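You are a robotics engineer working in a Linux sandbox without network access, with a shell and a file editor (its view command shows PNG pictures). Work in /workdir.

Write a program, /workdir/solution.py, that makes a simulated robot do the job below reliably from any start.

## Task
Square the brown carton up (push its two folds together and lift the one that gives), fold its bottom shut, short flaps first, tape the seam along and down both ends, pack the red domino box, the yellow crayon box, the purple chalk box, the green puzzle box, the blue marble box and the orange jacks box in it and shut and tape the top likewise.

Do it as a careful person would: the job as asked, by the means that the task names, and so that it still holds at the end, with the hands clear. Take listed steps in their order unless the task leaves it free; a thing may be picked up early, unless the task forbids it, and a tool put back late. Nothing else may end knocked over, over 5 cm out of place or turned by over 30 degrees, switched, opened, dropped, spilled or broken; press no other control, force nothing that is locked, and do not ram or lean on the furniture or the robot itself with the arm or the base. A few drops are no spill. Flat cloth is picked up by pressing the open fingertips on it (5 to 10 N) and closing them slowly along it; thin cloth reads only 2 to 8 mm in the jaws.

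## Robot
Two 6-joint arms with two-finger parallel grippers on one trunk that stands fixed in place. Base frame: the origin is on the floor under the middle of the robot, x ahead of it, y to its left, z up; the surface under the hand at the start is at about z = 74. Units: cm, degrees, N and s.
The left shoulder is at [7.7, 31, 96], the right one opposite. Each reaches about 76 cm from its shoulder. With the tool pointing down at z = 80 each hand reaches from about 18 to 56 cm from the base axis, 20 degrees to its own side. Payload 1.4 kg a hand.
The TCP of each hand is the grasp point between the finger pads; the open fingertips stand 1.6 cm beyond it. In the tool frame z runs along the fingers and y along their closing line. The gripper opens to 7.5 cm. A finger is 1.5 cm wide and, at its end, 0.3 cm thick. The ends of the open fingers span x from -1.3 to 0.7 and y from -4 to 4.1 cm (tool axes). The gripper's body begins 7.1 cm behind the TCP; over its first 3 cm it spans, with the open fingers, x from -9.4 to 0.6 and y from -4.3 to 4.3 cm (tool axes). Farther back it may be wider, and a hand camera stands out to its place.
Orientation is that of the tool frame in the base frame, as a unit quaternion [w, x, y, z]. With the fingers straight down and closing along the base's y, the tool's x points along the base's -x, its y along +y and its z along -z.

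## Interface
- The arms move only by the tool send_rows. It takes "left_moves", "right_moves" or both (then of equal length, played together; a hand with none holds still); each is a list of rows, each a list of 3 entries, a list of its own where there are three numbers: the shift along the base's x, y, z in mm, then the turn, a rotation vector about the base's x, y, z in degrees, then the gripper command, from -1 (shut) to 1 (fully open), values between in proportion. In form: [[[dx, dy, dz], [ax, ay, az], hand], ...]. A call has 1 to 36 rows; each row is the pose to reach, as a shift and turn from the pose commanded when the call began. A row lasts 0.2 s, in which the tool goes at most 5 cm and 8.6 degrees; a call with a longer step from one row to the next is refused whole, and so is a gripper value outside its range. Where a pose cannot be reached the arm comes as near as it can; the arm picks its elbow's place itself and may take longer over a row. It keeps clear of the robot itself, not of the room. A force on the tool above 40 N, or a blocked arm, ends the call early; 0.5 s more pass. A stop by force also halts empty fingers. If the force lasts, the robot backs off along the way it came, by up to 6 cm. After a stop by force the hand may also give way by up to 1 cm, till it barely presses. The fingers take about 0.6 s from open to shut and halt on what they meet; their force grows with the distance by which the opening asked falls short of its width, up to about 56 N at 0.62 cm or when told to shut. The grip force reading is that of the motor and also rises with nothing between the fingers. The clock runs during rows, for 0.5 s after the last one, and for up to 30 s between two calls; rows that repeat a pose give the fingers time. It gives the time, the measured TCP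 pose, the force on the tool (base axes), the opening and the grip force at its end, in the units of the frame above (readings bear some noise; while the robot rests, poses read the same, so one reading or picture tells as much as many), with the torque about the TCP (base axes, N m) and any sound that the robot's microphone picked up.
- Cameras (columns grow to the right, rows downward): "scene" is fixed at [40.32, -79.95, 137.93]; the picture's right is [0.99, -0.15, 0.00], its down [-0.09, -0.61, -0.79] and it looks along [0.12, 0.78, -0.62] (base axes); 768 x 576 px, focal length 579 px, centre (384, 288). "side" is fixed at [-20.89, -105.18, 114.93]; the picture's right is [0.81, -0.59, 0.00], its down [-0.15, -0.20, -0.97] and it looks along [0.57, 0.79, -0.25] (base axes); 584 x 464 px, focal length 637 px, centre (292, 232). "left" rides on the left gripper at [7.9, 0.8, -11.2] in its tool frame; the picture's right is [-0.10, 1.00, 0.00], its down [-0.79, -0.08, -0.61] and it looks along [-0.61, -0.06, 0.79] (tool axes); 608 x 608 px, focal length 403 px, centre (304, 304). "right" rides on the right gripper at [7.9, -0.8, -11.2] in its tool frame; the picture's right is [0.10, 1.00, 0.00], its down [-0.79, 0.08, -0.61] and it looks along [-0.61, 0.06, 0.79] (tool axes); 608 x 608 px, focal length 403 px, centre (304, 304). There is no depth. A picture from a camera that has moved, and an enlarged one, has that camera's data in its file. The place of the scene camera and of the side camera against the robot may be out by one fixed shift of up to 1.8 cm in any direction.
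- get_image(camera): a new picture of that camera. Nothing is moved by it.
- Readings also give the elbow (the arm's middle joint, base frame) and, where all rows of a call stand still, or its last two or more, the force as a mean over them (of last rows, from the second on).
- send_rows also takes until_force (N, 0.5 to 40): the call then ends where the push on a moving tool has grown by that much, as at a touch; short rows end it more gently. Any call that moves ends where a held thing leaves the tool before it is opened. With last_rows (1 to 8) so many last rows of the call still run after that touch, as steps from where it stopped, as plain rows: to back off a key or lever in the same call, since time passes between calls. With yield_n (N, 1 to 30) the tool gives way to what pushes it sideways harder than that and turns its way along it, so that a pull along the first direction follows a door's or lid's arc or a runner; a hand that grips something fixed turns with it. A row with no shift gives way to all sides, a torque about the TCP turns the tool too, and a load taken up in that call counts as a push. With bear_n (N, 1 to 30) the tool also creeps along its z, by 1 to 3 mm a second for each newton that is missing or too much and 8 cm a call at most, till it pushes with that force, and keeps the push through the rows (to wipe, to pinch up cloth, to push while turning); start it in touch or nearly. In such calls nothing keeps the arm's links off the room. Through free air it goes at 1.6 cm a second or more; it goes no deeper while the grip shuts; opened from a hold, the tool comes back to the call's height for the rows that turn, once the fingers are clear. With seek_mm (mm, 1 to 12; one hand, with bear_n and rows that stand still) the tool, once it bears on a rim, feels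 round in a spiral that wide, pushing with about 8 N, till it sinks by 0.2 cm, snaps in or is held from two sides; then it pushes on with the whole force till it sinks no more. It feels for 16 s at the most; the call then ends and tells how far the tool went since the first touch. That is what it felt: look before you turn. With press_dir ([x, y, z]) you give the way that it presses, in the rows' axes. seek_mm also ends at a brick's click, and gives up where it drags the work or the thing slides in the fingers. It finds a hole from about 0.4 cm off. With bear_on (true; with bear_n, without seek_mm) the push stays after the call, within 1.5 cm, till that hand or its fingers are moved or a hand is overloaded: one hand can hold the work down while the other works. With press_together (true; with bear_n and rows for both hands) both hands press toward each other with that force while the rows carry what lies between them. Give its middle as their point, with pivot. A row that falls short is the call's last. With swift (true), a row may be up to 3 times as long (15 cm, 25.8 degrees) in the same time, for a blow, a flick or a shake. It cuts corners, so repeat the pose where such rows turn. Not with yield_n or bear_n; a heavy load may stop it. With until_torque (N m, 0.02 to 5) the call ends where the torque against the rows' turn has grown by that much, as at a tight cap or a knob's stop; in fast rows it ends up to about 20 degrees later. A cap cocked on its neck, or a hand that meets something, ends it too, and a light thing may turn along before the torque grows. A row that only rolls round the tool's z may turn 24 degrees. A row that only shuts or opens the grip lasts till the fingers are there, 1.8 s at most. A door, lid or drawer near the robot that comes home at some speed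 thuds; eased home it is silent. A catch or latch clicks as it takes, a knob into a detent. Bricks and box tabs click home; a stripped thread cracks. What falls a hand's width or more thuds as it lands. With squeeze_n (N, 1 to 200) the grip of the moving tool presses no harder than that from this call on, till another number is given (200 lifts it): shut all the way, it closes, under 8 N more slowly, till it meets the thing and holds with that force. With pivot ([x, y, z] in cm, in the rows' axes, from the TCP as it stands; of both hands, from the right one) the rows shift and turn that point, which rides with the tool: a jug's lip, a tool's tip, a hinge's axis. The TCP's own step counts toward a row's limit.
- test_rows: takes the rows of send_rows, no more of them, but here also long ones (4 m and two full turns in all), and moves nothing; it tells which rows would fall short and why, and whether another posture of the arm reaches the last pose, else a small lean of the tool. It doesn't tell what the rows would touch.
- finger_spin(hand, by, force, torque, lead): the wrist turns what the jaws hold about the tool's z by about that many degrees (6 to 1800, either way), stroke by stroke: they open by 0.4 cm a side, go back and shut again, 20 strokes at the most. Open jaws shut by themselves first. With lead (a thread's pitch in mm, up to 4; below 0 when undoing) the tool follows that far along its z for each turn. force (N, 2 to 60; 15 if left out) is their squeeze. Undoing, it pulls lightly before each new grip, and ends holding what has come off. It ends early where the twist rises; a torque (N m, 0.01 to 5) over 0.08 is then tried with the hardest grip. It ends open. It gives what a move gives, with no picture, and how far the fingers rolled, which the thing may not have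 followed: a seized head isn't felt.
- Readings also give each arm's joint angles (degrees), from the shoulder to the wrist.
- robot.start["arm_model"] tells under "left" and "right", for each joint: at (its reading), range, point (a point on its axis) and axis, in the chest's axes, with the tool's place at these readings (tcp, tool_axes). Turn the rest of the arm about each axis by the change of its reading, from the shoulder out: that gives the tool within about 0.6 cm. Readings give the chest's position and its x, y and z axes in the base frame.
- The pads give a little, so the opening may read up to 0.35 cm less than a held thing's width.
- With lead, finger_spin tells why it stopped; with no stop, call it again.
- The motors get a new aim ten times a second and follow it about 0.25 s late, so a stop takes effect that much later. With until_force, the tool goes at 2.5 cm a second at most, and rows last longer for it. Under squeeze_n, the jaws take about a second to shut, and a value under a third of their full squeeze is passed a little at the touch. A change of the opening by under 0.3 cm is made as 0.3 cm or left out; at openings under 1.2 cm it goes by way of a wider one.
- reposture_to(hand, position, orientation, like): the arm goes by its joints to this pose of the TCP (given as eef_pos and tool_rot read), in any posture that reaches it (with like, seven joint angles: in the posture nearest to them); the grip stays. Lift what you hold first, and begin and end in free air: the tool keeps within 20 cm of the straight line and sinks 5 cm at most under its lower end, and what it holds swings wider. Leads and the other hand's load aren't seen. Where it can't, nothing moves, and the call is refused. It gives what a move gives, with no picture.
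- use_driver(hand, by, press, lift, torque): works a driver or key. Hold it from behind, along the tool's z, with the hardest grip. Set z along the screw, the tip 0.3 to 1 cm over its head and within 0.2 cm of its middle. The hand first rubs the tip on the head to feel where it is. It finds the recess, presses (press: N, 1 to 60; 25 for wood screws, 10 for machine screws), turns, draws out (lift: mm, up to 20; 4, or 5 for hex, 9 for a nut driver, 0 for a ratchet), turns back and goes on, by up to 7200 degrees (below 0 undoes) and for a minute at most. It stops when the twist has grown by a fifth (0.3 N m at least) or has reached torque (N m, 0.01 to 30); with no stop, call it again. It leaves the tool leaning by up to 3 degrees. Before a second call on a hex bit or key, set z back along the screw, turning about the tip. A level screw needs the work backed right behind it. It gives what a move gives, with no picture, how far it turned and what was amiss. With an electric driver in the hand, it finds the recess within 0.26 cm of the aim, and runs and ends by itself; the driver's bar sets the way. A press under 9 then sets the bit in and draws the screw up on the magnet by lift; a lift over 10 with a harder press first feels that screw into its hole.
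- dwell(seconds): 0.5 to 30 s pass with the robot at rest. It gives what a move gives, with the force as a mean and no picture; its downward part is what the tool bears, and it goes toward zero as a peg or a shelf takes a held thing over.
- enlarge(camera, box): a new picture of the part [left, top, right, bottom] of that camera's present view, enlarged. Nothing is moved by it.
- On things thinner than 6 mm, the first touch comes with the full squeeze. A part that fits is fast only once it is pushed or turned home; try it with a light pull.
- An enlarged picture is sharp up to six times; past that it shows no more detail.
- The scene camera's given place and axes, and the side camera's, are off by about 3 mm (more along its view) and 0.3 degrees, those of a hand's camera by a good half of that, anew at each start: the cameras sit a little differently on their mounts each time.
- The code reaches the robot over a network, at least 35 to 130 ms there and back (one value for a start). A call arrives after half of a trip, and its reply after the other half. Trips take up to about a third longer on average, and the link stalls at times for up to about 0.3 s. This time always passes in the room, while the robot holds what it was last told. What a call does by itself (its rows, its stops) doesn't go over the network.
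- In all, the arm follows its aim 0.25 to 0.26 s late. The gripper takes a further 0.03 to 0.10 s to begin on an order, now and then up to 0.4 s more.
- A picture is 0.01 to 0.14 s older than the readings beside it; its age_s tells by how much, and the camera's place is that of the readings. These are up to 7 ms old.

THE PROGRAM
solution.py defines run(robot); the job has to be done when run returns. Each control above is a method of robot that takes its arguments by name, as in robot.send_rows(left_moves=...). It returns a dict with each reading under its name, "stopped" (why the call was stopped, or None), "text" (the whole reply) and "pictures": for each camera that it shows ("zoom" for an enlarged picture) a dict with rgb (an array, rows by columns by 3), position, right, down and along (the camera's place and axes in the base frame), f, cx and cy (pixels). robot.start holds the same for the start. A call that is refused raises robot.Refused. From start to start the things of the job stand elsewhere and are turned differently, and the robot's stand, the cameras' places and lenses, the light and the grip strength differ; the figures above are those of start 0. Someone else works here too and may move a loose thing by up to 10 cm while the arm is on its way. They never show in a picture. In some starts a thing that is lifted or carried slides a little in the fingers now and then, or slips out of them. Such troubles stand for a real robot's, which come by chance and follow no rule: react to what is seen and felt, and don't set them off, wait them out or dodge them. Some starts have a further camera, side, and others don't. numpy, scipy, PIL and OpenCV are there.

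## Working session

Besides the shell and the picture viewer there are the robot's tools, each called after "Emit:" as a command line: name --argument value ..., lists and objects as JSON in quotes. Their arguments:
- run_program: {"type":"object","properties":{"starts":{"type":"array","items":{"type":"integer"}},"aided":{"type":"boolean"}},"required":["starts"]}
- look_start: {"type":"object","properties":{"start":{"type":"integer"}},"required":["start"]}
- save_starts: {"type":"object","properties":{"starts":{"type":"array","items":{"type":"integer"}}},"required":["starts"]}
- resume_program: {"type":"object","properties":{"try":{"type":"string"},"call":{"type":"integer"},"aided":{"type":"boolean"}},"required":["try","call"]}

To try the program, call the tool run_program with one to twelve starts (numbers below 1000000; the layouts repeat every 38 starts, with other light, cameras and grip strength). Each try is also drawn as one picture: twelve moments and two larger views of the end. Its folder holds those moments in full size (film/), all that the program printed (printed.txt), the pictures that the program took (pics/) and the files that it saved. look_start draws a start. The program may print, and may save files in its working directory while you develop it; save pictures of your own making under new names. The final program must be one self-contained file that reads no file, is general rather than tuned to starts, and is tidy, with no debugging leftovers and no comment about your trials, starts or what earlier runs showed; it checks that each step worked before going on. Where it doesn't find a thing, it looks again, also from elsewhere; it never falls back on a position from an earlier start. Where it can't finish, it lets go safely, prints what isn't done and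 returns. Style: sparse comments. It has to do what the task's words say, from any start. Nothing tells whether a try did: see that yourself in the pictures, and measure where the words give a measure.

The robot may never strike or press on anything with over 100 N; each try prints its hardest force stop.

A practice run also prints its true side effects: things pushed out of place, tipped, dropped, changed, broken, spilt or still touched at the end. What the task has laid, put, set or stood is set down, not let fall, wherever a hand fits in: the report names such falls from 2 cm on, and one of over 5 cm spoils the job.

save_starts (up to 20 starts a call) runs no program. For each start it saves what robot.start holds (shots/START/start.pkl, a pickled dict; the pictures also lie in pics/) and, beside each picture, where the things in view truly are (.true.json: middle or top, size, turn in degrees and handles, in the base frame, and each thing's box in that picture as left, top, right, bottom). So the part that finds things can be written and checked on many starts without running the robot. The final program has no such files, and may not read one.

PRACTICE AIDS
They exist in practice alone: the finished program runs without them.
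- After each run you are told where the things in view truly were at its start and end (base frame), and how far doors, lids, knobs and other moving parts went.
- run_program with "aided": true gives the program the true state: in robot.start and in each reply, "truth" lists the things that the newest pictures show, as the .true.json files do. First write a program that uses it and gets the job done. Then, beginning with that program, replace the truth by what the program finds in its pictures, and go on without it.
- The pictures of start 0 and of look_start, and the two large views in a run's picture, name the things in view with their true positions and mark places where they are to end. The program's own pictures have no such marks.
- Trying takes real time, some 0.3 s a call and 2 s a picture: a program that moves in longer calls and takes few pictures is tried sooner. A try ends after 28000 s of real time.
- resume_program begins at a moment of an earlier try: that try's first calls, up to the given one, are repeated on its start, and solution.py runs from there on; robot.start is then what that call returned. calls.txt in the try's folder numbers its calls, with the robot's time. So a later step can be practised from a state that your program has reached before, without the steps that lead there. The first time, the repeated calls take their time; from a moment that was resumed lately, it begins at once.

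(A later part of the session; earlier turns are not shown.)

```bash
cd /workdir; sed -n 1,380p src2/i_job.py
```

```text
# ---------------------------------------------------------------- the job

LYING, UPRIGHT = carton(-180, 90, SHUT, OPEN), carton(90, 90, SHUT, OPEN)
SHEARED = [carton(-90, wall) for wall in (55, 72, 108, 125)]
LYING_PLACE = vec(48.6, -18.5)
# the angles at which the near, the short and the far upper flaps may be left standing
FLAP_STATES = [(0, 0, 0), (0, 30, 0), (0, 65, 0), (0, 75, 12), (0, 80, 28), (0, 85, 42), (0, 88, 53), (25, 88, 53), (42, 88, 42),
               (53, 88, 53), (90, 90, 90)]
# where in the carton each toy's inner lower edge is set down
SLOTS = {"red": (-5, 1.5, 0.7), "yellow": (-5, -2.1, 1.4), "purple": (5, -2.1, 1.4), "green": (5, 1.5, 0.7),
         "blue": (0, -1.7, 3.4), "orange": (0, 1.5, 4.3)}


class Job(Gunner):
    """The steps of the job."""

    inside, effort, flap_states = dict.fromkeys(TOYS, 0.0), 7, FLAP_STATES[:1]

    def make_room(self):
        """Chooses the place to work at, and clears it and the carton's way there."""
        edge = next((x for x in range(10, 44) if self.table.inset([(x, -8, TABLE), (x, -20, TABLE)]) > 0), None)
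        expect(edge, "there is no place on the table that both hands can work at")
        self.spot = vec(np.clip(edge + 11, 43, 49), -13)
        self.landing, self.berth = self.spot + (0, 0.8 * (self.spot[0] - 43)), vec(max(self.spot[0], 47), -24)
        start, end = self.where("carton"), placed(*self.berth, -90)
        self.zones = [block((-20 - 1.5 * t, 20 + 2.5 * t), (-13.5, 13.5), (-1, 9), None, blend(start, end, t))
                      for t in np.linspace(0, 1, 5)]
        self.zones.append(block((-17, 20), (-14.5, 16), (-1, 9), None, placed(*self.spot, -90)))
        if self.in_the_way(*self.things["gun"]):
            self.stage_gun()
        for name in sorted(TOYS, key=lambda n: self.where(n)[0, 3]):
            if self.in_the_way(*self.things[name]):
                self.move_toy(name, lambda: self.waiting_places(name))
        self.zones = self.zones[-2:]

    def waiting_places(self, name):
        places = self.free_places(name, np.arange(24, 66, 3), np.arange(-4, 42, 3), (-60, -20, 20, 90), self.zones)
        base = self.bot.arm["left"].base
        places.sort(key=lambda p: max(45, np.linalg.norm(p[1][:3, 3] - base)) / 8 - min(p[0], 4.5) + abs(p[1][1, 0]))
        return [T for room, T in places[:60] if room > 1]

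    def see_sleeve(self, guess, angles, reach):
        """Finds the carton on its long wall, and the angle of its end walls; the guess is for the lower wall's middle."""
        def attempt(views, angle, T, reach):
            return locate(views, carton(0, angle), T @ pose((WIDE * cosd(angle), 0, 0)), reach, 2 * reach)

        self.bot.stand_back(apply(guess, carton(0).corners[::3]))
        views = [self.bot.view("scene", guess[:3, 3] + 6 * Z, 30)]
        seen = max((attempt(views, a, guess, reach) for a in angles), key=lambda s: s.merit)
        for step in (6, 3, 1):
            wall = seen.shape.wall
            T = seen.T @ pose((-WIDE * cosd(wall), 0, 0))
            others = [attempt(views, a, T, 0.5) for a in (wall - step, wall + step) if a > 1]
            seen = max([seen] + others, key=lambda s: s.merit)
        self.things["carton"] = seen.shape, seen.T
        if not seen.sure:
            self.see_carton([carton(0, a) for a in (2, 25, 50, 70, 90, 110)], reach=4, free=HANDS)
        return self.things["carton"][0].wall

    def square(self):
        """Holds the left fold, and lifts the right one up and over, far enough for the creases to take."""
        beyond = 140
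        for least in (89, 89, 87, 85, 85):
            shape, T = self.things["carton"]
            wall = self.see_sleeve(T @ pose((-WIDE * cosd(shape.wall), 0, 0)), (2, 25, 50, 70, 90), 3)
            if least <= wall <= 98:
                return
            if wall < 8:
                self.things["carton"] = FLAT, self.where("carton")
                self.lay_out(self.berth)
            elif wall > 78:
                beyond += 0.6 * (91 - wall)
            self.raise_fold(beyond)
        raise Failure("the carton does not stay square")

    def raise_fold(self, beyond):
        bot, (shape, T) = self.bot, self.things["carton"]
        C = T @ pose((-WIDE * cosd(shape.wall), 0, 0))
        u, v = C[:3, 0], C[:3, 1]
        flat, stay, low, slack, floor = shape.wall < 8, 0.0, 0.0, 0.0, 0.0

        def finger(x, z, lean):
            return reaching(apply(C, (x, 0, z)), aim(leaning(u, lean), -v))

        def holding(out=0.0, up=0.0):
            return finger(stay - 11 - out, low + up, 42)

        def fold_at(angle, lean=28):
            deep = np.interp(angle, (2, 30), (0, 1))
            T = finger(LONG + 2 * WIDE * cosd(angle) + 0.5 * deep + slack, floor + 2 * WIDE * sind(angle), lean)
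            return shifted(T, T[:3, 2] * (0.3 + 1.2 * deep))

        def squeeze(force):
            return {"left": force * u - 3 * Z, "right": -force * u}

        beside = finger(28.5, 1.2, 28) if flat else shifted(fold_at(shape.wall), 2 * u)
        bot.jaws(left=0, right=0, rows=2)
        self.approach(left=holding(1.5, 6), right=shifted(beside, 4.5 * Z))
        bot.move(left=holding(1.5, 1.2), right=beside, step=1.5)
        bot.settle(*HANDS)
        if flat:
            bot.move(left=holding(1.5), right=finger(28.5, 0, 28), push=each(-3 * Z), rows=3)
            floor, low = bot.miss("right")[2], bot.miss("left")[2]
            bot.move(right=finger(28.5, floor + 0.3, 28), push={"right": 0 * Z}, rows=2)
            bot.settle("right", within=0.15)
            bot.move(left=holding(), right=finger(26, floor + 0.3, 28), push=squeeze(4), rows=4)
            bot.press(**squeeze(9))
            stay, slack = bot.miss("left") @ u, bot.miss("right") @ u
            expect(abs(slack - stay) < 3, "the fingers have missed the carton's folds")
            bot.move(left=holding(), right=finger(26 + slack, floor + 2.8, 28), step=0.7)
            bot.press(**squeeze(18), rows=6)
            bot.press_together(28, rows=self.effort)
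        else:
            bot.move(left=holding(1.5), push={"left": -3 * Z}, rows=3)
            bot.move(left=holding(), right=fold_at(shape.wall), rows=4)
        for angle, force in ((20, 17), (30, 14), (45, 8), (60, 4), (75, 2), (88, 2)):
            if angle > shape.wall:
                bot.move(right=fold_at(angle), push=squeeze(force if flat else min(force, 9)), step=1.0)
                if flat and angle == 45 and (bot.miss("right") - bot.miss("left")) @ u > 0.8:
                    self.effort = 11
                    bot.move(right=fold_at(4), step=1.0)
                    raise Failure("the folds do not give")
                expect(np.linalg.norm(bot.miss("right")) < 4, "the fold does not rise")
        bot.move(right=fold_at(97, 45), push={"right": -2 * u - 2 * Z}, step=1)
        bot.press(right=-1.5 * u - 9 * Z)
        bot.move(left=[holding(2, 1), holding(7, 5), holding(16, 10)], push={"left": 0 * Z})
        for angle, lean, force in ((110, 40, 8), (122, 30, 6), (beyond, 20, 6)):
            bot.move(right=fold_at(min(angle, beyond), lean), push={"right": -u - force * Z}, step=1.0)
        bot.robot.dwell(seconds=6)
        bot.move(right=[fold_at(a, 25) for a in (125, 110, 95) if a < beyond], push={"right": -2 * Z}, step=1.5)
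        bot.move(right=[shifted(fold_at(80, 25), 2 * u + Z), shifted(fold_at(80, 25), 5 * (u + Z))], push={"right": 0 * Z})
        self.things["carton"] = carton(0), shifted(C, -3 * u)

    def tumble(self):
        """Clamps the end walls near their near edges and lifts, so that the carton rolls over onto its far wall."""
        bot, (before, T) = self.bot, self.things["carton"]
        out, low = 4.5, 1.1
        start = T @ pose((0, -out, before.middle - low))
        end = placed(*LYING_PLACE, -90) @ pose((0, -low, LYING.middle + out))
        top = TABLE + np.hypot(LYING.middle + out, before.middle - low) + 0.5
        frames = [blend(start, end, t) for t in (0.1, 0.3, 0.55, 0.8, 1, 1, 1)]
        frames = [shifted(F, rise * (top - F[2, 3]) * Z) for F, rise in zip(frames, (0.35, 0.7, 0.95, 1, 0.7, 0.3, -0.05))]

        def hands(F, off, up=0.0):
            v, poses = F[:3, 1], {}
            for hand in HANDS:
                u = bot.arm[hand].side * F[:3, 0]
                R = aim(leaning(u, 45), -v * cosd(15) + (Z + u) * sind(15) * sind(45))
                poses[hand] = reaching(F[:3, 3] - u * (LONG + 0.3 + off) + up * Z, R, vec(0.7, 0, 1.6))
            return poses

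        def squeeze(F):
            return {"left": 7.5 * F[:3, 0], "right": -7.5 * F[:3, 0]}

        def spread(F):
            return (bot.miss("right") - bot.miss("left")) @ F[:3, 0] / 2

        bot.jaws(left=0, right=0, rows=2)
        self.approach(**hands(start, 4, 2))
        bot.move(**hands(start, 1.2))
        bot.settle(*HANDS)
        bot.move(**hands(start, 0), push=squeeze(start), rows=6)
        off, stray = spread(start), each(0 * Z)
        expect(abs(off) < 1.5, "the fingers have missed the carton's end walls")
        for F in frames:
            bot.move(**{h: shifted(U, -stray[h]) for h, U in hands(F, off).items()}, push=squeeze(F), step=0.7)
            if spread(F) < -1.25:
                break
            stray = {h: np.clip(0.5 * (stray[h] + bot.miss(h) * (1, 0, 1)), -1.5, 1.5) for h in HANDS}
        bot.move(**hands(F, 1.5), push=each(0 * Z), rows=6)
        bot.move(**hands(F, 4.5, 2))
        self.see_carton([LYING, before], placed(*LYING_PLACE, -90), 4, 12, HANDS)
        expect(self.things["carton"][0] is LYING, "the carton has not turned over")

    def set_on_end(self, after):
        """Pinches the upper long flap of the lying carton, and rolls the carton onto its far end."""
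        if self.things["carton"][0].roll:
            self.slide(LYING_PLACE, within=(1.4, 5))
        place = self.landing
        bot, arm, (before, T) = self.bot, self.bot.arm["left"], self.things["carton"]
        far, near = before.corners[:, 1].max(), before.corners[:, 1].min()
        pivots = T @ pose(far * Y), placed(*place, -90) @ pose(-(WIDE + BOARD) * Y)
        frames = [shifted(blend(*pivots, t * t), min(1.5, 9 * t, 9 - 9 * t) * Z) @ pose(R=rot(X, -90 * t)) @ pose(-far * Y)
                  for t in np.linspace(0, 1, 10)]

        def pinch(x, lean, deep):
            R = aim(Y * cosd(lean) + X * sind(lean), Y * sind(lean) - X * cosd(lean))
            return reaching((x, near + deep, 2 * WIDE + 1.5 * BOARD), R, vec(-0.3, 0, 1.2))

        def before_edge(G):
            raised = G @ pose(R=rot(X, 14 * np.sign(G[2, 1])))
            return shifted(raised, (near - 2.4 - G[1, 3]) * Y - X)

        def merit(G):
            room, q = before.clearance(apply(G, outline(3.0))).min(), arm.ik(T @ before_edge(G))[0]
            margins = [arm.margin(T @ G) + 8, arm.margin(frames[-1] @ G) - 4, 4 * arm.from_trunk(q),
                       4 * arm.from_trunk(arm.ik(T @ G)[0])]
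            return min(*margins, 6, 30 * room - 9) + G[1, 3] - near - abs(G[0, 3]) / 2

        G = max((pinch(*p) for p in product((1, 0, -2, -4), (45, 52, 60, 68), (2.6, 3.2, 4))), key=merit)
        clear = before_edge(G)
        bot.jaws(left=4.5, rows=2)
        self.approach(left=T @ clear)
        bot.settle("left")
        bot.move(left=T @ G, step=1.2)
        bot.settle("left", tries=1)
        bot.jaws(left=0, squeeze=30, rows=6)
        held = 0.1 < bot.width("left") < 1.2
        if held:
            bot.move(left=[F @ G for F in frames[1:]] + [shifted(frames[-1] @ G, -0.2 * Z)], step=1.2, turn=4)
        bot.jaws(left=3.5)
        bot.move(left=frames[-1] @ shifted(G, clear[:3, 3] - G[:3, 3] - 2.5 * X) if held else T @ clear, step=1.5)
        self.see_carton([after, before], placed(*place, -90), 3, 8, HANDS)
        expect(self.things["carton"][0] is after, "the carton has not come to stand")

    def stand(self):
        shape = self.things["carton"][0]
        if shape.roll == 0:
            if abs(shape.wall - 90) > 8:
                self.square()
            self.set_on_end(carton(-90))

    def see_shear(self):
        """Finds the sleeve on its end, and the angle of its end walls."""
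        views = self.see_carton([carton(-90), *SHEARED], reach=3, turn=12, free=HANDS)
        for step in (7, 3):
            shape, T = self.things["carton"]
            seen = max((locate(views, carton(-90, shape.wall + d), T, 0.5, 4) for d in (0, -step, step)), key=lambda s: s.merit)
            self.things["carton"] = seen.shape, seen.T if seen.T[1, 0] < 0 else slid(seen.T, (0, 0, 180))
        return self.things["carton"]

    def true_up(self):
        """Sets the sleeve on its end square and in its place, if its flaps are all still up."""
        shape = self.things["carton"][0]
        if shape.roll > 0 or max(shape.flaps) >= 15:
            return
        for slack in (1, 1, 1.2, 1.4, 1.6):
            shape, T = self.see_shear()
            errors = np.linalg.norm(T[:2, 3] - self.landing), abs(yaw_of(T) + 90), abs(shape.wall - 90)
            if (np.array(errors) < slack * vec(3.5, 8, 8)).all():
                self.things["carton"] = carton(-90), T
                return
            self.carry_sleeve(placed(*self.landing, yaw_of(T) - np.clip(yaw_of(T) + 90, -40, 40)))
        raise Failure("the carton does not stay square")

    def carry_sleeve(self, goal):
        """Pinches both short flaps, takes the sleeve to the goal and bends it square."""
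        bot, (shape, T) = self.bot, self.things["carton"]
        beyond = 90 + np.clip(0.6 * (90 - shape.wall), -15, 15)
        stations = [(T, shape.wall, 0), *((blend(T, goal, t), np.interp(t, (0, 1), (shape.wall, 90)), 0.8) for t in (0, 0.5, 1)),
                    (goal, beyond, 0.8), (goal, 90, 0.8), (goal, 90, -0.3)]

        def path(hand, lean, along):
            poses = []
            for F, wall, up in stations:
                d = F[:3, :3] @ vec(cosd(wall), sind(wall), 0)
                p = apply(F, (-bot.arm[hand].side * (LONG + BOARD / 2), 0, 2 * shape.middle - 2.8 + up)) + along * d
                poses.append(reaching(p, aim(leaning(d, lean), -d), vec(-0.3, 0, 1.2)))
            return [backed(poses[0], 0.8), *poses, backed(poses[-1], 0.8)]

        paths = {h: max((path(h, *p) for p in product((30, 40, 20, 50, 10), (0, -2))),
                        key=lambda poses: min(8, bot.arm[h].margin(*poses))) for h in HANDS}
        bot.jaws(left=5.5, right=5.5, rows=2)
        self.approach(**{h: p[0] for h, p in paths.items()})
        bot.settle(*HANDS)
        bot.move(**{h: p[1] for h, p in paths.items()}, step=1.2)
        bot.jaws(left=0, right=0, squeeze=40, rows=7)
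        held = all(0.1 < bot.width(h) < 1.2 for h in HANDS)
        if held:
            bot.move(**{h: p[2:-1] for h, p in paths.items()}, step=1, turn=3, rows=3)
            self.things["carton"] = carton(-90), goal
        bot.jaws(left=4, right=4)
        bot.move(**{h: p[-1 if held else 0] for h, p in paths.items()}, step=1.5)

    def upper(self, near, short, far):
        """The standing carton's shape, with these angles of the flaps that are up."""
        if self.things["carton"][0].roll < 0:
            shape = carton(-90, 90, (near, short, far, short), OPEN)
        else:
            shape = carton(90, 90, SHUT, (far, short, near, short))
        shape.flaps = near, short, far
        return shape

    def standing(self, states):
        """The shapes that the standing carton may have, with its upper flaps in one of these states."""
        loose = self.things["carton"][0].roll < 0 and (0, 0, 0) in states
        return [self.upper(*state) for state in states] + SHEARED * loose

    def hinges(self):
        shape, T = self.things["carton"]
        return shifted(T, (shape.middle + HINGE - 0.1) * Z)

    def spread_long_flaps(self, most):
        """Bends both long flaps outward, so that the short ones can pass between them."""
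        bot, B = self.bot, self.hinges()
        u, v = B[:3, 0], B[:3, 1]

        def inside(hand, angle, up=0.0):
            s = bot.arm[hand].side
            p = apply(B, (-1.5 * s, -s * (WIDE - 0.8 + 6 * sind(angle)), 5.7 * cosd(angle) + up))
            return reaching(p, aim(leaning(s * u, 40), -s * u))

        bot.jaws(left=0, right=0, rows=2)
        self.approach(**both(inside, -20, 5))
        bot.settle(*HANDS, tries=2)
        bot.move(**both(inside, -20), step=1.5)
        force = 2.0
        for angle in np.linspace(0, most, 4):
            bot.move(**both(inside, angle), push={"left": -force * v, "right": force * v}, step=0.8, rows=3)
            force = np.clip(force + 0.8 + 0.75 * (bot.miss("left") - bot.miss("right")) @ v, 1, 9)
        bot.move(**both(inside, -10), push=each(0 * Z), step=1)
        bot.move(**both(inside, -10, 5))
        self.see_carton(free=HANDS)

    def fold_short_flaps(self, most):
        for spread in (0, 16, 26):
            if spread:
                self.true_up()
                self.spread_long_flaps(spread)
            if self.push_short_flaps(most):
                return self.see_carton([self.upper(0, 65, 0)], reach=3)
            self.see_carton(self.standing([(0, 0, 0), (0, 25, 0)]), reach=4, turn=10, free=HANDS)
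        raise Failure("the short flaps do not fold")

    def push_short_flaps(self, most):
        """Pushes them in against each other; tells whether they went."""
        bot, B = self.bot, self.hinges()
        u = B[:3, 0]

        def inward(hand, angle):
            return bot.arm[hand].side * u * cosd(angle) - Z * sind(angle)

        def on_flap(hand, angle, off=0.5, radius=5.8):
            s = bot.arm[hand].side
            p = apply(B, (-s * LONG, 0, -BOARD)) + radius * inward(hand, angle - 90) - off * inward(hand, angle)
            return reaching(p, aim(leaning(s * u, np.interp(angle, (0, 45, 90, 135), (56, 40, 32, 22))), -s * u))

        bot.jaws(left=5, right=5, rows=2)
        self.approach(**both(on_flap, 0, 4))
        bot.settle(*HANDS)
        bot.move(**both(on_flap, 0))
        force = 2.0
        for angle in [*range(12, most, 16), most]:
            bot.move(**both(on_flap, angle), push={h: force * inward(h, angle) for h in HANDS}, step=1)
            lags = [-bot.miss(h) @ inward(h, angle) for h in HANDS]
            if np.mean(lags) > 1.6 or max(lags) > 2.8:
                break
            force = np.clip(force + 1.5 * np.mean(lags) + 0.3, 1, 8)
        back = [a for a in (90, 60) if a < angle] or [angle]
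        bot.move(**{h: [on_flap(h, a) for a in back] for h in HANDS}, push=each(0 * Z), step=1.5)
        bot.move(**(both(on_flap, 30, 2, 9) if angle > 70 else both(on_flap, 0, 3, 7)))
        return angle > 100

    def fold_far_flap(self, ajar):
        """Both hands pinch it at its root and turn it in; the right hand ends pressing it down."""
        bot, B = self.bot, self.hinges()
        u, v = B[:3, 0], B[:3, 1]

        def pinch(hand, angle, radius, x=5.8, lean=32, beyond=0.0, back=0.0, off=0.0, tilt=None):
            s = bot.arm[hand].side
            R = rot(u, angle if tilt is None else tilt) @ aim(leaning(s * u, lean), -s * u)
            p = apply(B, (-s * x, WIDE + beyond, 0)) + rot(u, angle) @ (radius * Z + off * v)
            return reaching(p - back * R[:, 2], R)

        def end_grip(angle, back=0.0):
            return pinch("left", angle, 5.5, x=8.2, lean=74, back=back)

        def pin(angle, off):
            return pinch("right", angle, 5.0, x=1.5, lean=45, off=off, tilt=5)

        def turn_in(first):
            """One hand pinches first; the other keeps its short flap down until the far one covers it."""
            second, down = OTHER[first], each(1.5)
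            bot.move(**both(pinch, 15, 10.5, beyond=2.2))
            bot.settle(*HANDS)
            bot.move(**both(pinch, 15, 5, beyond=1), step=1.2)
            for opening in (6, 5, 3.5, 1.5):
                bot.move(**both(pinch, 15, 0.6), opening={first: opening, second: max(opening, 3.5)},
```

```bash
cd /workdir; sed -n 381,700p src2/i_job.py
```

```text
                         push={h: -down[h] * Z for h in HANDS}, step=1, rows=4)
                down = {h: np.clip(down[h] + 3 * bot.miss(h)[2], 0, 9) for h in HANDS}
            for hand, angles in ((first, (22, 29, 36)), (second, (43, 51))):
                bot.jaws(**{hand: 0}, squeeze=25, rows=5)
                expect(0.1 < bot.width(hand) < 1.7, "the fingers have missed the far flap")
                for angle in angles:
                    bot.move(**both(pinch, angle, 0.6), push={h: -down[h] * Z for h in HANDS}, turn=3)
                    down = {h: np.clip(down[h] + 2.5 * bot.miss(h)[2], 2, 9) for h in HANDS}
                    if bot.miss(first)[2] > 1.9:
                        bot.move(**both(pinch, 15, 0.6), push=each(0 * Z), turn=3)
                        bot.jaws(left=6, right=6)
                        bot.move(**both(pinch, 15, 5, beyond=1), step=1.2)
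                        return False
            return True

        if ajar < 20:
            bot.jaws(left=6, right=6)
            order = HANDS if self.things["carton"][0].roll > 0 else HANDS[::-1]
            expect(any(map(turn_in, order)), "the far flap jams on the short ones")
            bot.move(left=bot.goal("left"), opening={"left": 2}, push={"left": 0 * Z, "right": -5 * Z}, rows=3)
            bot.move(left=[pinch("left", 51, 4, x=7.5, lean=45), end_grip(51)], step=1.2, turn=5)
        else:
            bot.jaws(left=3.5)
            self.approach(left=end_grip(ajar, 6), right=shifted(pin(73, 4), 5 * Z))
            bot.settle("left")
            bot.move(left=end_grip(ajar), step=1.2)
        bot.settle("left", tries=1)
        bot.jaws(left=0, squeeze=25, rows=5)
        expect(0.1 < bot.width("left") < 1.2, "the fingers have missed the far flap's end")
        bot.press(left=-6 * Z, right=0 * Z)
        if ajar < 20:
            bot.jaws(right=2)
            bot.move(right=pinch("right", 51, 0.8, back=10), step=1.5)
        bot.move(left=end_grip(74), push={"left": -7 * Z}, turn=2.5)
        bot.jaws(right=0)
        self.see_carton([self.upper(0, 90, 74)], reach=3.5, turn=10)
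        B = self.hinges()
        u, v = B[:3, 0], B[:3, 1]
        bot.move(right=[shifted(bot.goal("right"), 3 * Z), pin(73, 4)])
        bot.settle("right")
        bot.move(right=pin(73, 0.3), step=1)
        bot.press(right=-13 * Z - 1.0 * v + 1.5 * u, left=0 * Z)
        bot.move(left=shifted(end_grip(74), 1.1 * Z), opening={"left": 3}, rows=5)
        bot.move(left=shifted(end_grip(74, 5), 1.1 * Z), step=1.2)
        bot.move(right=pin(90, 0.3), push={"right": -17 * Z}, step=0.5)
        bot.move(left=shifted(end_grip(74, 5), 9 * Z))
        self.see_carton([self.upper(0, 90, 90)], reach=2.5)
        expect(self.pressing("right", 2.7, 2.5), "the far flap is not down")

    def pressing(self, hand, across, within):
        """Whether the fingertip lies on the shut flaps, this far beyond the seam."""
        _, y, z = apply(inv(self.hinges()), self.bot.tip(hand))
        return abs(y - across) < within and abs(z - 0.6) < 1.3

    def fold_near_flap(self):
        """The left hand pushes it over, and ends pressing on both long flaps."""
        bot, B = self.bot, self.hinges()
        u, v, arm = B[:3, 0], B[:3, 1], bot.arm["left"]
        pinned, drift, more = bot.miss("right") @ v, 0.0, 0.0

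        def on_flap(angle, off=0.0):
            R = rot(u, np.interp(angle, (0, 90), (20, 0))) @ aim(leaning(u, 40), -u)
            arm.tip = vec(0.5, -1.8 * np.sign(R[:, 1] @ v), 1.6)
            return reaching(apply(B, (-3, drift - WIDE, 0)) + rot(u, -angle) @ (5.9 * Z - (0.4 + off) * v), R, arm.tip)

        bot.jaws(left=3.6)
        bot.travel("left", shifted(on_flap(0, 1.5), 5 * Z))
        bot.settle("left")
        bot.move(left=on_flap(0, 1.5), step=1.5)
        for angle, force in ((0, 1), (10, 3.5), (20, 5.5), (32, 6.5), (45, 7.5), (60, 8.5), (75, 9.5), (90, 11)):
            way = rot(u, -angle) @ v
            bot.move(left=on_flap(angle), push={"left": (force + more) * way, "right": 0.5 * v - 19 * Z}, step=1, rows=3)
            drift = np.clip(bot.miss("right") @ v - pinned, -0.7, 2.5)
            more = np.clip(more - 1.5 * (bot.tip("left") - apply(on_flap(angle), arm.tip)) @ way, -1, 5)
        arm.tip = FINGERTIP
        bot.press(left=-22 * Z, right=-3 * Z)
        bot.move(right=shifted(bot.goal("right"), 5 * Z + 3 * u), push={"right": 0 * Z}, step=1)
        self.see_carton([self.upper(90, 90, 90)], reach=2, free=["right"])
        expect(self.pressing("left", 0, 2), "the long flaps are not down")

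    def hold_down(self):
        """The left hand presses on the seam near its left end."""
        bot, B = self.bot, self.hinges()
        T = reaching(apply(B, (-8.3, 0, 0.4)), aim(leaning(B[:3, 0], 40), -B[:3, 0]), vec(0.5, 0, 1.6))
        if bot.idle(["left"]):
            bot.jaws(left=6.5, rows=2)
            self.approach(left=shifted(T, 7 * Z))
            bot.settle("left")
            bot.move(left=shifted(T, 2.2 * Z), push={"left": -4 * Z}, step=1)
        elif gap(bot.goal("left"), T)[0] > 2.5:
            bot.move(left=shifted(bot.goal("left"), 2 * Z), push={"left": 0 * Z}, step=0.6)
            bot.move(left=shifted(T, 2.2 * Z))
        else:
            return
        bot.move(left=T, push={"left": -18 * Z}, opening={"left": 3.6}, step=0.6)

    def tape_reaches(self, length):
        """Whether tape is to be seen down the right end wall, and this far along the seam."""
        for bearing in (-15, 20):
            B = self.hinges()
            close = self.glance("right", apply(B, (6, 0, -2)), 30, rot(Z, bearing) @ B[:3, 0], 45)
            views = self.see_carton([self.upper(90, 90, 90)], reach=2, views=[close] if close else [])
            down, along = self.tape_seen(self.hinges(), views)
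            if down > 4 and along > length:
                return True
        return False

    def tape_half(self, length):
        """Tapes the right end, so that the tape then reaches this far along the seam."""
        for force in (5, 6, 7):
            if not self.held:
                self.pick_gun()
            if self.bot.idle(["left"]):
                self.hold_down()
                if length < 15:
                    self.see_carton([self.upper(*state) for state in ((90, 90, 90), (40, 90, 90), (90, 90, 40))], reach=2)
                    expect(min(self.things["carton"][0].flaps) == 90, "the long flaps are not down")
            self.strip(self.hinges(), force, self.hold_down)
            self.rest_gun()
            if length > 15:
                self.let_up()
            if self.tape_reaches(length):
                return self.let_up()
        raise Failure("the tape does not stick")

    def let_up(self):
        if not self.bot.idle(["left"]):
            self.bot.move(left=shifted(self.bot.goal("left"), 4 * Z), push={"left": 0 * Z}, step=1)
            self.see_carton(free=HANDS)

    def fold_and_tape(self):
        """Folds the upper flaps down from where they stand, and lays the first strip."""
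        near, short, far = self.things["carton"][0].flaps
        self.stage_gun()
        if self.things["carton"][0].limp:
            self.true_up()
            self.slide(self.landing, within=(6, 13))
        else:
            self.slide(self.spot, within=(2, 6) if far < 20 else (4, 8))
        if near < 40:
            if short < 45:
                self.flap_states = FLAP_STATES[:3]
                self.fold_short_flaps(120)
            self.flap_states = FLAP_STATES[2:8]
            self.fold_far_flap(far)
            self.flap_states = FLAP_STATES[5:10]
            self.fold_near_flap()
        self.flap_states = FLAP_STATES[6:]
        self.tape_half(12)

    def tape_on(self):
        self.stage_gun()
        self.slide(self.spot, within=(3, 7))
        self.tape_half(20.5)

    def turn_over(self):
        if self.things["carton"][0].roll == -90:
            self.slide(self.spot, within=(4, 8))
            self.tumble()
        if self.things["carton"][0] is LYING:
            self.flap_states = FLAP_STATES[:1]
            self.set_on_end(UPRIGHT)

    def way_in(self, name):
        """The toy's poses from over the carton down to its place, where it stands on its inner edge."""
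        x, side = SLOTS[name][0], np.sign(SLOTS[name][1])
        last = pose(SLOTS[name], rot(X, 21 * side)) @ pose(side * TOYS[name][1] / 2 * Y)
        poses = [pose((0.4 * x, 0, 19.5)), pose((0.85 * x, 0, 9)),
                 pose(last[:3, 3] * (0.93, 0.55, 1) + 4 * Z, rot(X, 13 * side)), last]
        return [self.where("carton") @ P @ pose(R=rot(Z, 180 * (x < 0))) for P in poses]

    def stow(self, name):
        """Lowers the toy that the right hand holds into the carton, and takes the hand out."""
        bot, arm = self.bot, self.bot.arm["right"]
        self.approach(right=self.way_in(name)[0] @ arm.grip)
        way = [T @ arm.grip for T in self.way_in(name)]
        bot.creep("right", [blend(a, b, t) for a, b, ts in zip(way, way[1:], ((0.25, 0.6, 1), (1,), (0.4, 0.75))) for t in ts])
        bot.move(right=way[3], step=0.5, turn=2)
        expect(abs(bot.width("right") - TOYS[name][1]) < 0.6, f"the {name} box has left the hand")
        arm.weight = 0.0
        bot.press(right=-2 * Z, rows=3)
        bot.press(right=0 * Z, rows=1)
        bot.jaws(right=TOYS[name][1] + 0.9)
        del self.held["right"]
        arm.carry()
        bot.move(right=[shifted(way[3], -2.2 * way[3][:3, 2] + 0.5 * Z), way[2]], step=0.9)
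        bot.move(right=way[1::-1], opening={"right": 1}, step=1.8)

    def look_inside(self):
        """The toys whose colour the carton shows more of than at the last look."""
        T, before = self.where("carton"), self.inside
        view = self.glance("right", T[:3, 3] + 4 * Z, 29, T[:3, 0], 75)
        self.see_carton(reach=2, views=[view] if view else [])
        if view:
            within = (np.abs(apply(inv(self.where("carton")), CELLS)[..., :2]) < (LONG, WIDE)).all(-1)
            self.inside = {name: 0.25 * from_above(view, name, 4)[1][within].sum() for name in TOYS}
        return [name for name in TOYS if self.inside[name] > before[name] + 3]

    def find_fallen(self, name):
        shape, T = self.things["carton"]
        if name in TOYS and shape is UPRIGHT and gap(T, self.where(name))[0] < 16 and name in self.look_inside():
            del self.things[name]
        else:
            self.find(name)

    def pack(self, name):
        size = TOYS[name]
        grip, opening = toy_grip(size, 0, 24 if SLOTS[name][0] else 3, 0, 1.7), size[1] + 2

        def handy(T):
            return max((self.ease("right", slid(T, (0, 0, turn)) @ grip, opening, [name]), turn) for turn in (0, 180))

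        def places():
            T = self.where("carton")
            found = self.free_places(name, np.arange(27, 54, 3), np.arange(-11, 11, 3), (0, 30, 60, 90, -40),
                                     [block((-14, 14), (-11, 11), (-1, 9), None, T)])
            found.sort(key=lambda p: gap(p[1], placed(38, -3, 30))[0] + abs(yaw_of(p[1]) - 30) / 15 - min(p[0], 6))
            return (T for room, T in found[:80] if room > 2 and handy(T)[0] > 0.8)

        def plan():
            shape, T = self.things[name]
            ease, turn = handy(T)
            if ease < 0.2 or shape.size != size:
                raise Moved(f"the {name} box has moved")
            self.things[name] = shape, slid(T, (0, 0, turn))
            return grip, opening, np.eye(4)

        if name not in self.things:
            return
        self.slide(vec(np.clip(self.spot[0] - 4, 40, 43), -26), within=(2.5, 6))
        for _ in range(5):
            if self.things[name][0].size != size:
                self.draw_near(name)
            elif handy(self.where(name))[0] < 0.6:
                self.move_toy(name, places)
        self.take("right", name, plan, TOY_SQUEEZE, size[1], TOY_WEIGHT)
        self.stow(name)
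        self.look_inside()

    def recover(self):
        """Lets go, and sees how the carton has been left."""
        self.let_go()
        if self.table is None:
            return
        shape = self.things["carton"][0]
        if shape.roll == 0:
            shapes = [carton(0, wall) for wall in (2, 25, 50, 70, 90, 110)] + [carton(-90)]
        elif shape is LYING:
            shapes = [LYING, UPRIGHT]
        else:
            shapes = self.standing(self.flap_states) + [LYING] * (shape.roll < 0 and shape.flaps[0] == 90)
        views = self.see_carton(shapes, reach=6, turn=30, free=HANDS)
        shape, T = self.things["carton"]
        if shape.roll % 180 and shape.wall == 90 and len(self.flap_states) > 1:
            views += filter(None, (self.glance(h, T[:3, 3] + shape.middle * Z, 40) for h in HANDS
                                   if all(view.camera != h for view in views)))
            self.see_flaps(views)

    def see_flaps(self, views):
        """Finds the angles at which the upper flaps have been left standing."""
        def best(states, T):
            return max((Sighting(views, self.upper(*state), T) for state in states), key=lambda s: s.evidence)

        seen = best(self.flap_states, self.where("carton"))
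        for i in (1, 2, 0) if seen.shape.flaps[0] < 90 else ():
            old = seen.shape.flaps
            seen = best([(*old[:i], a, *old[i + 1:]) for a in range(old[i] - 15, old[i] + 16, 3) if 0 <= a <= 90], seen.T)
        self.things["carton"] = seen.shape, seen.T

    def persist(self, step, *args):
        """Does a step; after a mishap, puts things in order and does it again."""
        mishaps = 0.0
        while True:
            try:
                if mishaps:
                    self.recover()
                return step(*args)
            except Exception as trouble:
                mishaps += 0.5 if isinstance(trouble, Moved) else 1
                if mishaps >= 5:
                    raise

    def steps(self):
        def seal(end):
            return [(f"folding the {end} shut", self.fold_and_tape),
                    (f"turning the carton for the {end}'s second strip", lambda: self.slide(self.spot, half_turn=True)),
                    (f"taping the {end}'s second end", self.tape_on)]

        return [("finding the carton", self.calibrate), ("finding the other things", self.survey),
                ("making room", self.make_room), ("squaring the carton", self.square), ("standing it on end", self.stand),
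                *seal("bottom"), ("turning it upright", self.turn_over),
                *[(f"packing the {name} box", lambda name=name: self.pack(name)) for name in TOYS],
                *seal("top"), ("putting the tape gun back", self.return_gun)]

    def leave(self):
        """Lets go of everything, and takes the hands clear."""
        for step in (self.let_go, self.return_gun, lambda: self.bot.stand_back(BENCH)):
            try:
                step()
            except Exception as trouble:
                print("While clearing up:", trouble)


def run(robot):
    job = Job(robot)
    steps = job.steps()
    for i, (what, step) in enumerate(steps):
        try:
            job.persist(step)
        except Exception as trouble:
            print(f"Stopped: {trouble}. Not done: {', '.join(what for what, _ in steps[i:])}.")
            break
    else:
        print("The carton is packed and taped.")
    job.leave()
```

```bash
cd /workdir; grep -n "=0, rows=2\|h: 0 for\|{hand: 0}\|right=0)" src2/*.py; grep -n -i "jaws" runs/118_start1/trace.txt | head -5; head -5 runs/118_start1/trace.txt | cut -c1-300; cat exp/dev2.py
```

```text
src2/f_look.py:76:        self.bot.jaws(**{h: 0 for h in self.bot.idle() if h not in self.held}, rows=2)
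src2/g_hand.py:78:                bot.jaws(**{hand: 0}, squeeze=squeeze, rows=7)
src2/g_hand.py:142:                bot.jaws(**{hand: 0})
src2/g_hand.py:219:        bot.jaws(**{hand: 0}, rows=2)
src2/g_hand.py:280:            self.bot.jaws(left=0, right=0, rows=2)
src2/g_hand.py:344:        bot.jaws(left=0, right=0, rows=2)
src2/h_gun.py:53:        bot.jaws(right=0, rows=2)
src2/i_job.py:99:        bot.jaws(left=0, right=0, rows=2)
src2/i_job.py:160:        bot.jaws(left=0, right=0, rows=2)
src2/i_job.py:305:        bot.jaws(left=0, right=0, rows=2)
src2/i_job.py:384:                bot.jaws(**{hand: 0}, squeeze=25, rows=5)
src2/i_job.py:415:        bot.jaws(right=0)
1:1 search:1146>jaws:849 l [35.9 16.9 93.5] e[0. 0. 0.] r0 w0.0 r [ 34.8 -18.5  93.5] e[ 0. -0.  0.] r0 w0.0
27:73 take:1300>jaws:849 r [ 29.8 -54.6  96.8] e[-0.8 -0.4  0. ] r2 w5.48
35:83 take:1317>jaws:849 r [ 43.3 -60.6  74.9] e[-0.3 -0.1 -0. ] r0 w2.18
44:92 release:1339>jaws:849 r [ 43.3 -65.5  74.7] e[-0.3 -0.2 -0.2] r1 w5.48
46:96 take:1300>jaws:849 l [27.3 23.3 96.7] e[-0.4  0.2 -0.1] r1 w7.0
1 search:1146>jaws:849 l [35.9 16.9 93.5] e[0. 0. 0.] r0 w0.0 r [ 34.8 -18.5  93.5] e[ 0. -0.  0.] r0 w0.0
2 stand_back:935>travel:908 r [ 15.3 -46.8 100.8] e[-0.3 -0.1  0.4] r1 w0.0
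4 stand_back:935>travel:908 r [ 15.2 -46.7 100.6] e[-0.4  0.   0.2] r1 w0.0
7 calibrate:1205>travel:908 l [41.3 -8.8 99.9] e[-0.1  0.   0.1] r1 w0.0
10 calibrate:1205>travel:908 l [49.7 -6.  98.9] e[-0.2  0.3 -0.4] r1 w0.0

# ---- development helpers
import json, pickle, time, os, traceback
np.set_printoptions(precision=2, suppress=True, linewidth=200)
_LOG = open('log.txt', 'a'); _TR = open('trace.txt', 'a'); _JL = open('joints.pk', 'ab'); DRY = False; _J = [None]; _N = [0]; _T = {}; _T0 = time.time()
def log(*a):
    print(*a, file=_LOG, flush=True)
def origin(skip=()):
    skip=(*skip,'creep')
    fs = [f for f in traceback.extract_stack() if f.filename.endswith('solution.py') and not f.name.startswith(('_', '<', 'origin')) and f.name not in skip]
    return '>'.join(f'{f.name}:{f.lineno}' for f in fs[-2:])
class Counter:
    def __init__(self, robot, n=0):
        self._r, self.n, self.start, self.Refused = robot, n, robot.start, robot.Refused
    def __getattr__(self, name):
        f = getattr(self._r, name)
        def g(**k):
            self.n += 1; r = f(**k)
            if not DRY and name in ('send_rows', 'dwell') and _J[0]:
                b = _J[0].bot; old, b.last = b.last, r
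                pickle.dump((self.n, name, k, {h: (a.nominal.ik(a.sent)[0], b.joints(h), a.way.copy(), a.trim.copy(), a.push.copy(), a.weight, r[h+"_contact_force"], r["stopped"]) for h, a in b.arm.items()}), _JL); _JL.flush(); b.last = old
            if r.get('truth') and r.get('pictures'): _T.update({t['name']: dict(t, n=self.n) for t in r['truth']})
            return r
        return g
class _P(pickle.Pickler):
    def persistent_id(self, o):
        if isinstance(o, type) and globals().get(o.__name__) is o and o.__module__ == Bot.__module__: return o.__name__
        if isinstance(o, Counter): return 'robot'
class _U(pickle.Unpickler):
    def persistent_load(self, k): return self.robot if k == 'robot' else globals()[k]
def checkpoint(j, name):
    if DRY: log('#', name); return
    with open(name + '.ck', 'wb') as f: _P(f).dump((j.bot.robot.n, _N[0], j))
    log(f'CHECKPOINT {name} call {j.bot.robot.n} t {j.bot.last["clock"]} real {time.time()-_T0:.0f}')
def begin(robot, ck=None):
    rob = Counter(robot)
    if ck is None: _J[0] = Job(rob)
    else:
        u = _U(open('/workdir/runs/' + ck + '.ck', 'rb')); u.robot = rob; rob.n, _N[0], _J[0] = u.load()
        for a in _J[0].bot.arm.values(): a.__dict__.setdefault('lag', np.array([-STICTION, STICTION]))
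    return _J[0]
def fresh(): return {k: t for k, t in _T.items() if t['n'] >= _J[0].bot.robot.n - 3}
def flaps(T): return {''.join(w[0] for w in k.split()[2:]): t['now'] for k, t in T.items() if k.startswith('brown carton') and 'now' in t}
def cshort(T=None):
    T = fresh() if T is None else T; f = flaps(T); c = T.get('brown carton'); w = f.get('lw', f.get('rw', 180 - f['bw'] if 'bw' in f else None))
    return (f"{c['centre']} yaw {c['yaw']} tilt {c['tilt']}" if c else '-') + f' wall {w} ' + ' '.join(f'{k}={v:.0f}' for k, v in sorted(f.items()) if k.endswith('f') and abs(v) > 2)
def keep(v, tag):
    _N[0] += 1; name = f's{_N[0]:03d}_{tag}_{v.camera}'; cv2.imwrite(name + '.png', v.raw[..., ::-1]); j = _J[0]
    with open(name + '.pk', 'wb') as f: _P(f).dump(dict(T=v.T, f=v.f, c=v.centre, free=np.packbits(v.free > .5), gains=j.bot.gains.get(v.camera), things={k: t for k, t in j.things.items()}, truth=fresh(), camera=v.camera))
_view = Bot.view
def _viewed(self, camera, around=None, radius=0.0, picture=None):
    picture = picture or self.picture(camera, around, radius); v = _view(self, camera, picture=picture); v.raw = picture['rgb']
    if not DRY: keep(v, origin(('view', 'glance', 'sweep', 'snap')).split('>')[-1].split(':')[0])
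    return v
Bot.view = _viewed
def snap(tag='', cam='side', around=None, r=24):
    j = _J[0]; b = j.bot
    if DRY: return
    if cam == 'side' and not hasattr(b, 'side'):
        try: b.side = b.robot.get_image(camera='side')['pictures']['side']
        except Exception: b.side = None
    if cam == 'side' and b.side is None: cam = 'scene'
    around = j.where('carton')[:3, 3] + 11 * Z if around is None else np.asarray(around, float)
    if cam == 'side':
        old, b.scene = b.scene, b.side; whole = View(b.side, camera_pose(b.side)); b.scene = old
        H, W = whole.free.shape; s = whole.f * r / np.linalg.norm(around - whole.T[:3, 3]); uv = whole.project(around)
        p = b.robot.enlarge(camera='side', box=[int(c) for c in (max(0, uv[0] - s * 4 / 3), max(0, uv[1] - s), min(W, uv[0] + s * 4 / 3), min(H, uv[1] + s))])['pictures']['zoom']
    else: p = b.picture(cam, around, r)
    _N[0] += 1; cv2.imwrite(f's{_N[0]:03d}_{tag}_snap.png', p['rgb'][..., ::-1]); log('  TRUE', tag, cshort())
def brief(tag, hands=HANDS):
    b = _J[0].bot; log(f"  {tag} " + ' | '.join(f"{h[0]} {b.tip(h).round(1)} e{b.miss(h).round(1)} w{b.width(h)}" for h in hands))
def show(T): return f'({T[0,3]:.1f},{T[1,3]:.1f},{yaw_of(T):.0f})'
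_send = Bot.send
def _sent(self, rows, opening=None, **o):
    why = _send(self, rows, opening, **o)
    if not DRY:
        print(self.robot.n, origin(('play', 'move', 'press')), *[f"{h[0]} {self.tip(h).round(1)} e{self.miss(h).round(1)} r{gap(self.read(h), self.goal(h))[1]:.0f} w{self.width(h)}" + (f" p{self.arm[h].push.round(0)}" if np.any(self.arm[h].push) else '') for h in HANDS if h in rows or np.any(self.arm[h].push)], *[l for l in self.last['text'].splitlines() if l.startswith('heard')], file=_TR, flush=True)
    if why: log('  !! STOP', origin(('play', 'move', 'press', 'settle', 'travel')), why[:130])
    return why
Bot.send = _sent
_play = Bot.play
def _played(self, poses, push=None, **o):
    for h, path in poses.items():
        ms = [self.arm[h].ik(T) for T in path]; i = int(np.argmin([m[1] for m in ms]))
        if ms[i][1] < -1: log('  !! REACH', origin(('play', 'move', 'press', 'settle')), h, path[i][:3, 3], ms[i][0].round(0), round(ms[i][1], 1))
    return _play(self, poses, push, **o)
Bot.play = _played
_see = Lookout.see_carton
def _seen(self, shapes=None, guess=None, *a, **k):
    g = self.where('carton') if guess is None else guess; views = _see(self, shapes, guess, *a, **k); sh, T = self.things['carton']
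    if not DRY:
        s = Sighting(views, sh, T, (.2,)); log(f'  see {origin(("see_carton",))} {show(g)}->{show(T)} r{sh.roll} w{sh.wall} n{s.count} sh{s.share:.2f} sc{s.score:.2f} v{len(views)} |', cshort())
    return views
Lookout.see_carton = _seen
_adjust = adjust
def adjust(bot, fits, T):
    U, m = _adjust(bot, fits, T); log('  cal', ''.join(v.camera[0] for v, _ in fits), m.round(0).astype(int), show(U), bot.arm['left'].offset.round(1), bot.arm['right'].offset.round(1)); return U, m
def true_of(name):
    return next((t for k, t in _T.items() if k.startswith(name if name != 'gun' else 'red tape gun') and (name == 'gun' or k.endswith('box'))), None)
def report(j):
    out = []
    for k, (s, T) in j.things.items():
        t = true_of(k) if k in TOYS or k == 'gun' else None
        if t and k == 'gun': T = T @ pose((-4.0, -.8, 0))
        out.append(f'{k}{show(T)}' + (f'e{(T[:2,3]-t["centre"][:2]).round(1)}{wrap(yaw_of(T)-t["yaw"],180):.0f}' if t else ''))
    log('  ', ' '.join(out))
_Failure_init = Failure.__init__
def _failing(self, *a):
    _Failure_init(self, *a); log('  !! FAIL', origin(('expect', 'play', 'move', 'press', 'settle')), str(a[0])[:100] if a else '')
Failure.__init__ = _failing
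_run = run
def run(robot):
    try: main(robot)
    except Exception as e:
        log('ABORT', repr(e)[:200], [(f.name, f.lineno) for f in traceback.extract_tb(e.__traceback__)][1:])
        if not DRY and 'carton' in _J[0].things: snap('abort', r=30)
def watch(fn, every=1, split=0, r=24):
    """after each move made by the function fn: log the truth and keep a picture"""
    old = Bot.move; k = [0]
    def move(self, *a, **o):
        hands = [h for h in HANDS if h in o]; line = sys._getframe(1).f_lineno
        if sys._getframe(1).f_code.co_name != fn: return old(self, *a, **o)
        parts = [o]
        if split and all(isinstance(o[h], list) for h in hands): parts = [{**o, **{h: o[h][i] for h in hands}} for i in range(len(o[hands[0]]))]
        elif split and not any(isinstance(o[h], list) for h in hands) and any(np.any(self.arm[h].push) for h in hands):
            n = max(1, int(max(gap(self.goal(h), o[h])[0] for h in hands) / split)); parts = [{**o, **{h: blend(self.goal(h), o[h], (i + 1) / n) for h in hands}} for i in range(n)]
        for p in parts:
            old(self, *a, **p)
            if not DRY and any(np.any(self.arm[h].push) for h in HANDS):
                k[0] += 1
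                if k[0] % every == 0: snap(f'{fn}{line}', r=r); brief('    ')
    Bot.move = move
import sys
def watch2(fn, r=26, parts=3):
    """after each move made by fn (lists of waypoints in a few parts): log the truth and keep a picture"""
    old = Bot.move
    def move(self, *a, **o):
        if sys._getframe(1).f_code.co_name != fn or DRY: return old(self, *a, **o)
        hands = [h for h in HANDS if h in o]; n = max(len(o[h]) if isinstance(o[h], list) else 1 for h in hands)
        for ix in np.array_split(np.arange(n), min(parts, n)):
            old(self, *a, **{**o, **{h: [o[h][i] for i in ix] for h in hands if isinstance(o[h], list)}})
            snap(f'{fn}{sys._getframe(1).f_lineno}', r=r); brief('    ', hands)
    Bot.move = move

_tape_seen = Gunner.tape_seen
def _tseen(self, B, view):
    r = [6, 22] if DRY else _tape_seen(self, B, view); log('  tape', np.round(r, 1), 'rips', self.bot.heard.count('rip'), 'snap' in self.bot.heard); return r
Gunner.tape_seen = _tseen
_held = Gunner.see_gun_held
def _hseen(self):
    if DRY: return
    a = self.bot.arm['right']; g = a.grip; _held(self); G = self.bot.read('right') @ inv(a.grip); t = true_of('gun')
    log('  held', difference(g, a.grip).round(1), 'mid', apply(G, (-4, -.8, 2.9)).round(1), 'tilt %.0f' % np.degrees(np.arccos(G[2, 2])), t and (t['centre'], t['tilt']))
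Gunner.see_gun_held = _hseen
def toys(j, n):
    t = true_of(n)
    if t: log('  TOY', n, apply(inv(j.where('carton')), t['centre']).round(1), round(wrap(t['yaw'] - yaw_of(j.where('carton')), 180)), t['tilt'])
def upgrade(j):
    j.bot.table=j.table
    if hasattr(j,'spot'): j.__dict__.setdefault('landing', j.spot + (0, 0.8 * (j.spot[0] - 43)))
    sh=j.things['carton'][0]; sh.__dict__.setdefault('limp', sh.roll<=0 and sh.roll>-180 and max(sh.flaps)<45)
    return j
_up=upgrade
def upgrade(j):
    _up(j); sh,T=j.things.get('gun',(None,None))
    if sh is not None: j.things['gun']=next((s for s in FALLEN_GUNS if s.roll==getattr(sh,'roll',0)),GUN),T
    return j
def resync(j, n):
    """for a resume from a call between checkpoints"""
    b=j.bot; b.last=b.robot.start; b.robot.n=n
    for h,a in b.arm.items(): a.sent,a.goal,a.push,a.trim,a.opening,a.adrift,a.turning=b.reported(h),b.read(h),0*Z,np.zeros(6),b.width(h),True,b.joints(h)
def go_on(j,frm,to):
    steps=dict(zip(NAMES,j.steps()))
    for name in NAMES[NAMES.index(frm)+1:NAMES.index(to)+1]:
        j.persist(steps[name][1])
        if name in ('survey','room','end'): report(j)
        if name in TOYS: toys(j,name)
        checkpoint(j,name)
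    if to=='end': j.leave(); log('DONE')
NAMES=['cal','survey','room','square','stand','half','turned','taped','upright',*TOYS,'half2','turned2','taped2','end']
_srch=Lookout.search
def _search(self,name,*a,**k):
    _srch(self,name,*a,**k); t=true_of(name); log('  found',name,getattr(self.things[name][0],'roll',''),show(self.where(name)),t and (t['centre'],t['yaw'],t['tilt']))
Lookout.search=_search
_persist=Job.persist
def _persisting(self,step,*a):
    def loud(f):
        def g(*a):
            try: return f(*a)
            except Failure: raise
            except Exception as e:
                log('  !! FAIL CRASH',repr(e)[:150],[(f.name,f.lineno) for f in traceback.extract_tb(e.__traceback__)][-4:]); raise
        return g
    self.recover=loud(lambda:Job.recover(self))
    try: return _persist(self,loud(step),*a)
    finally: del self.recover
Job.persist=_persisting
_resume=Bot.resume
def _resumed(self,why,rows):
    m={h:self.miss(h).round(1) for h in HANDS}; ok=_resume(self,why,rows)
    if 'blocked' in why: log('  !! RESUME',ok,origin(('play','move','press','settle','travel','send')),why[:30],m,{h:self.miss(h).round(1) for h in HANDS})
    return ok
Bot.resume=_resumed
```

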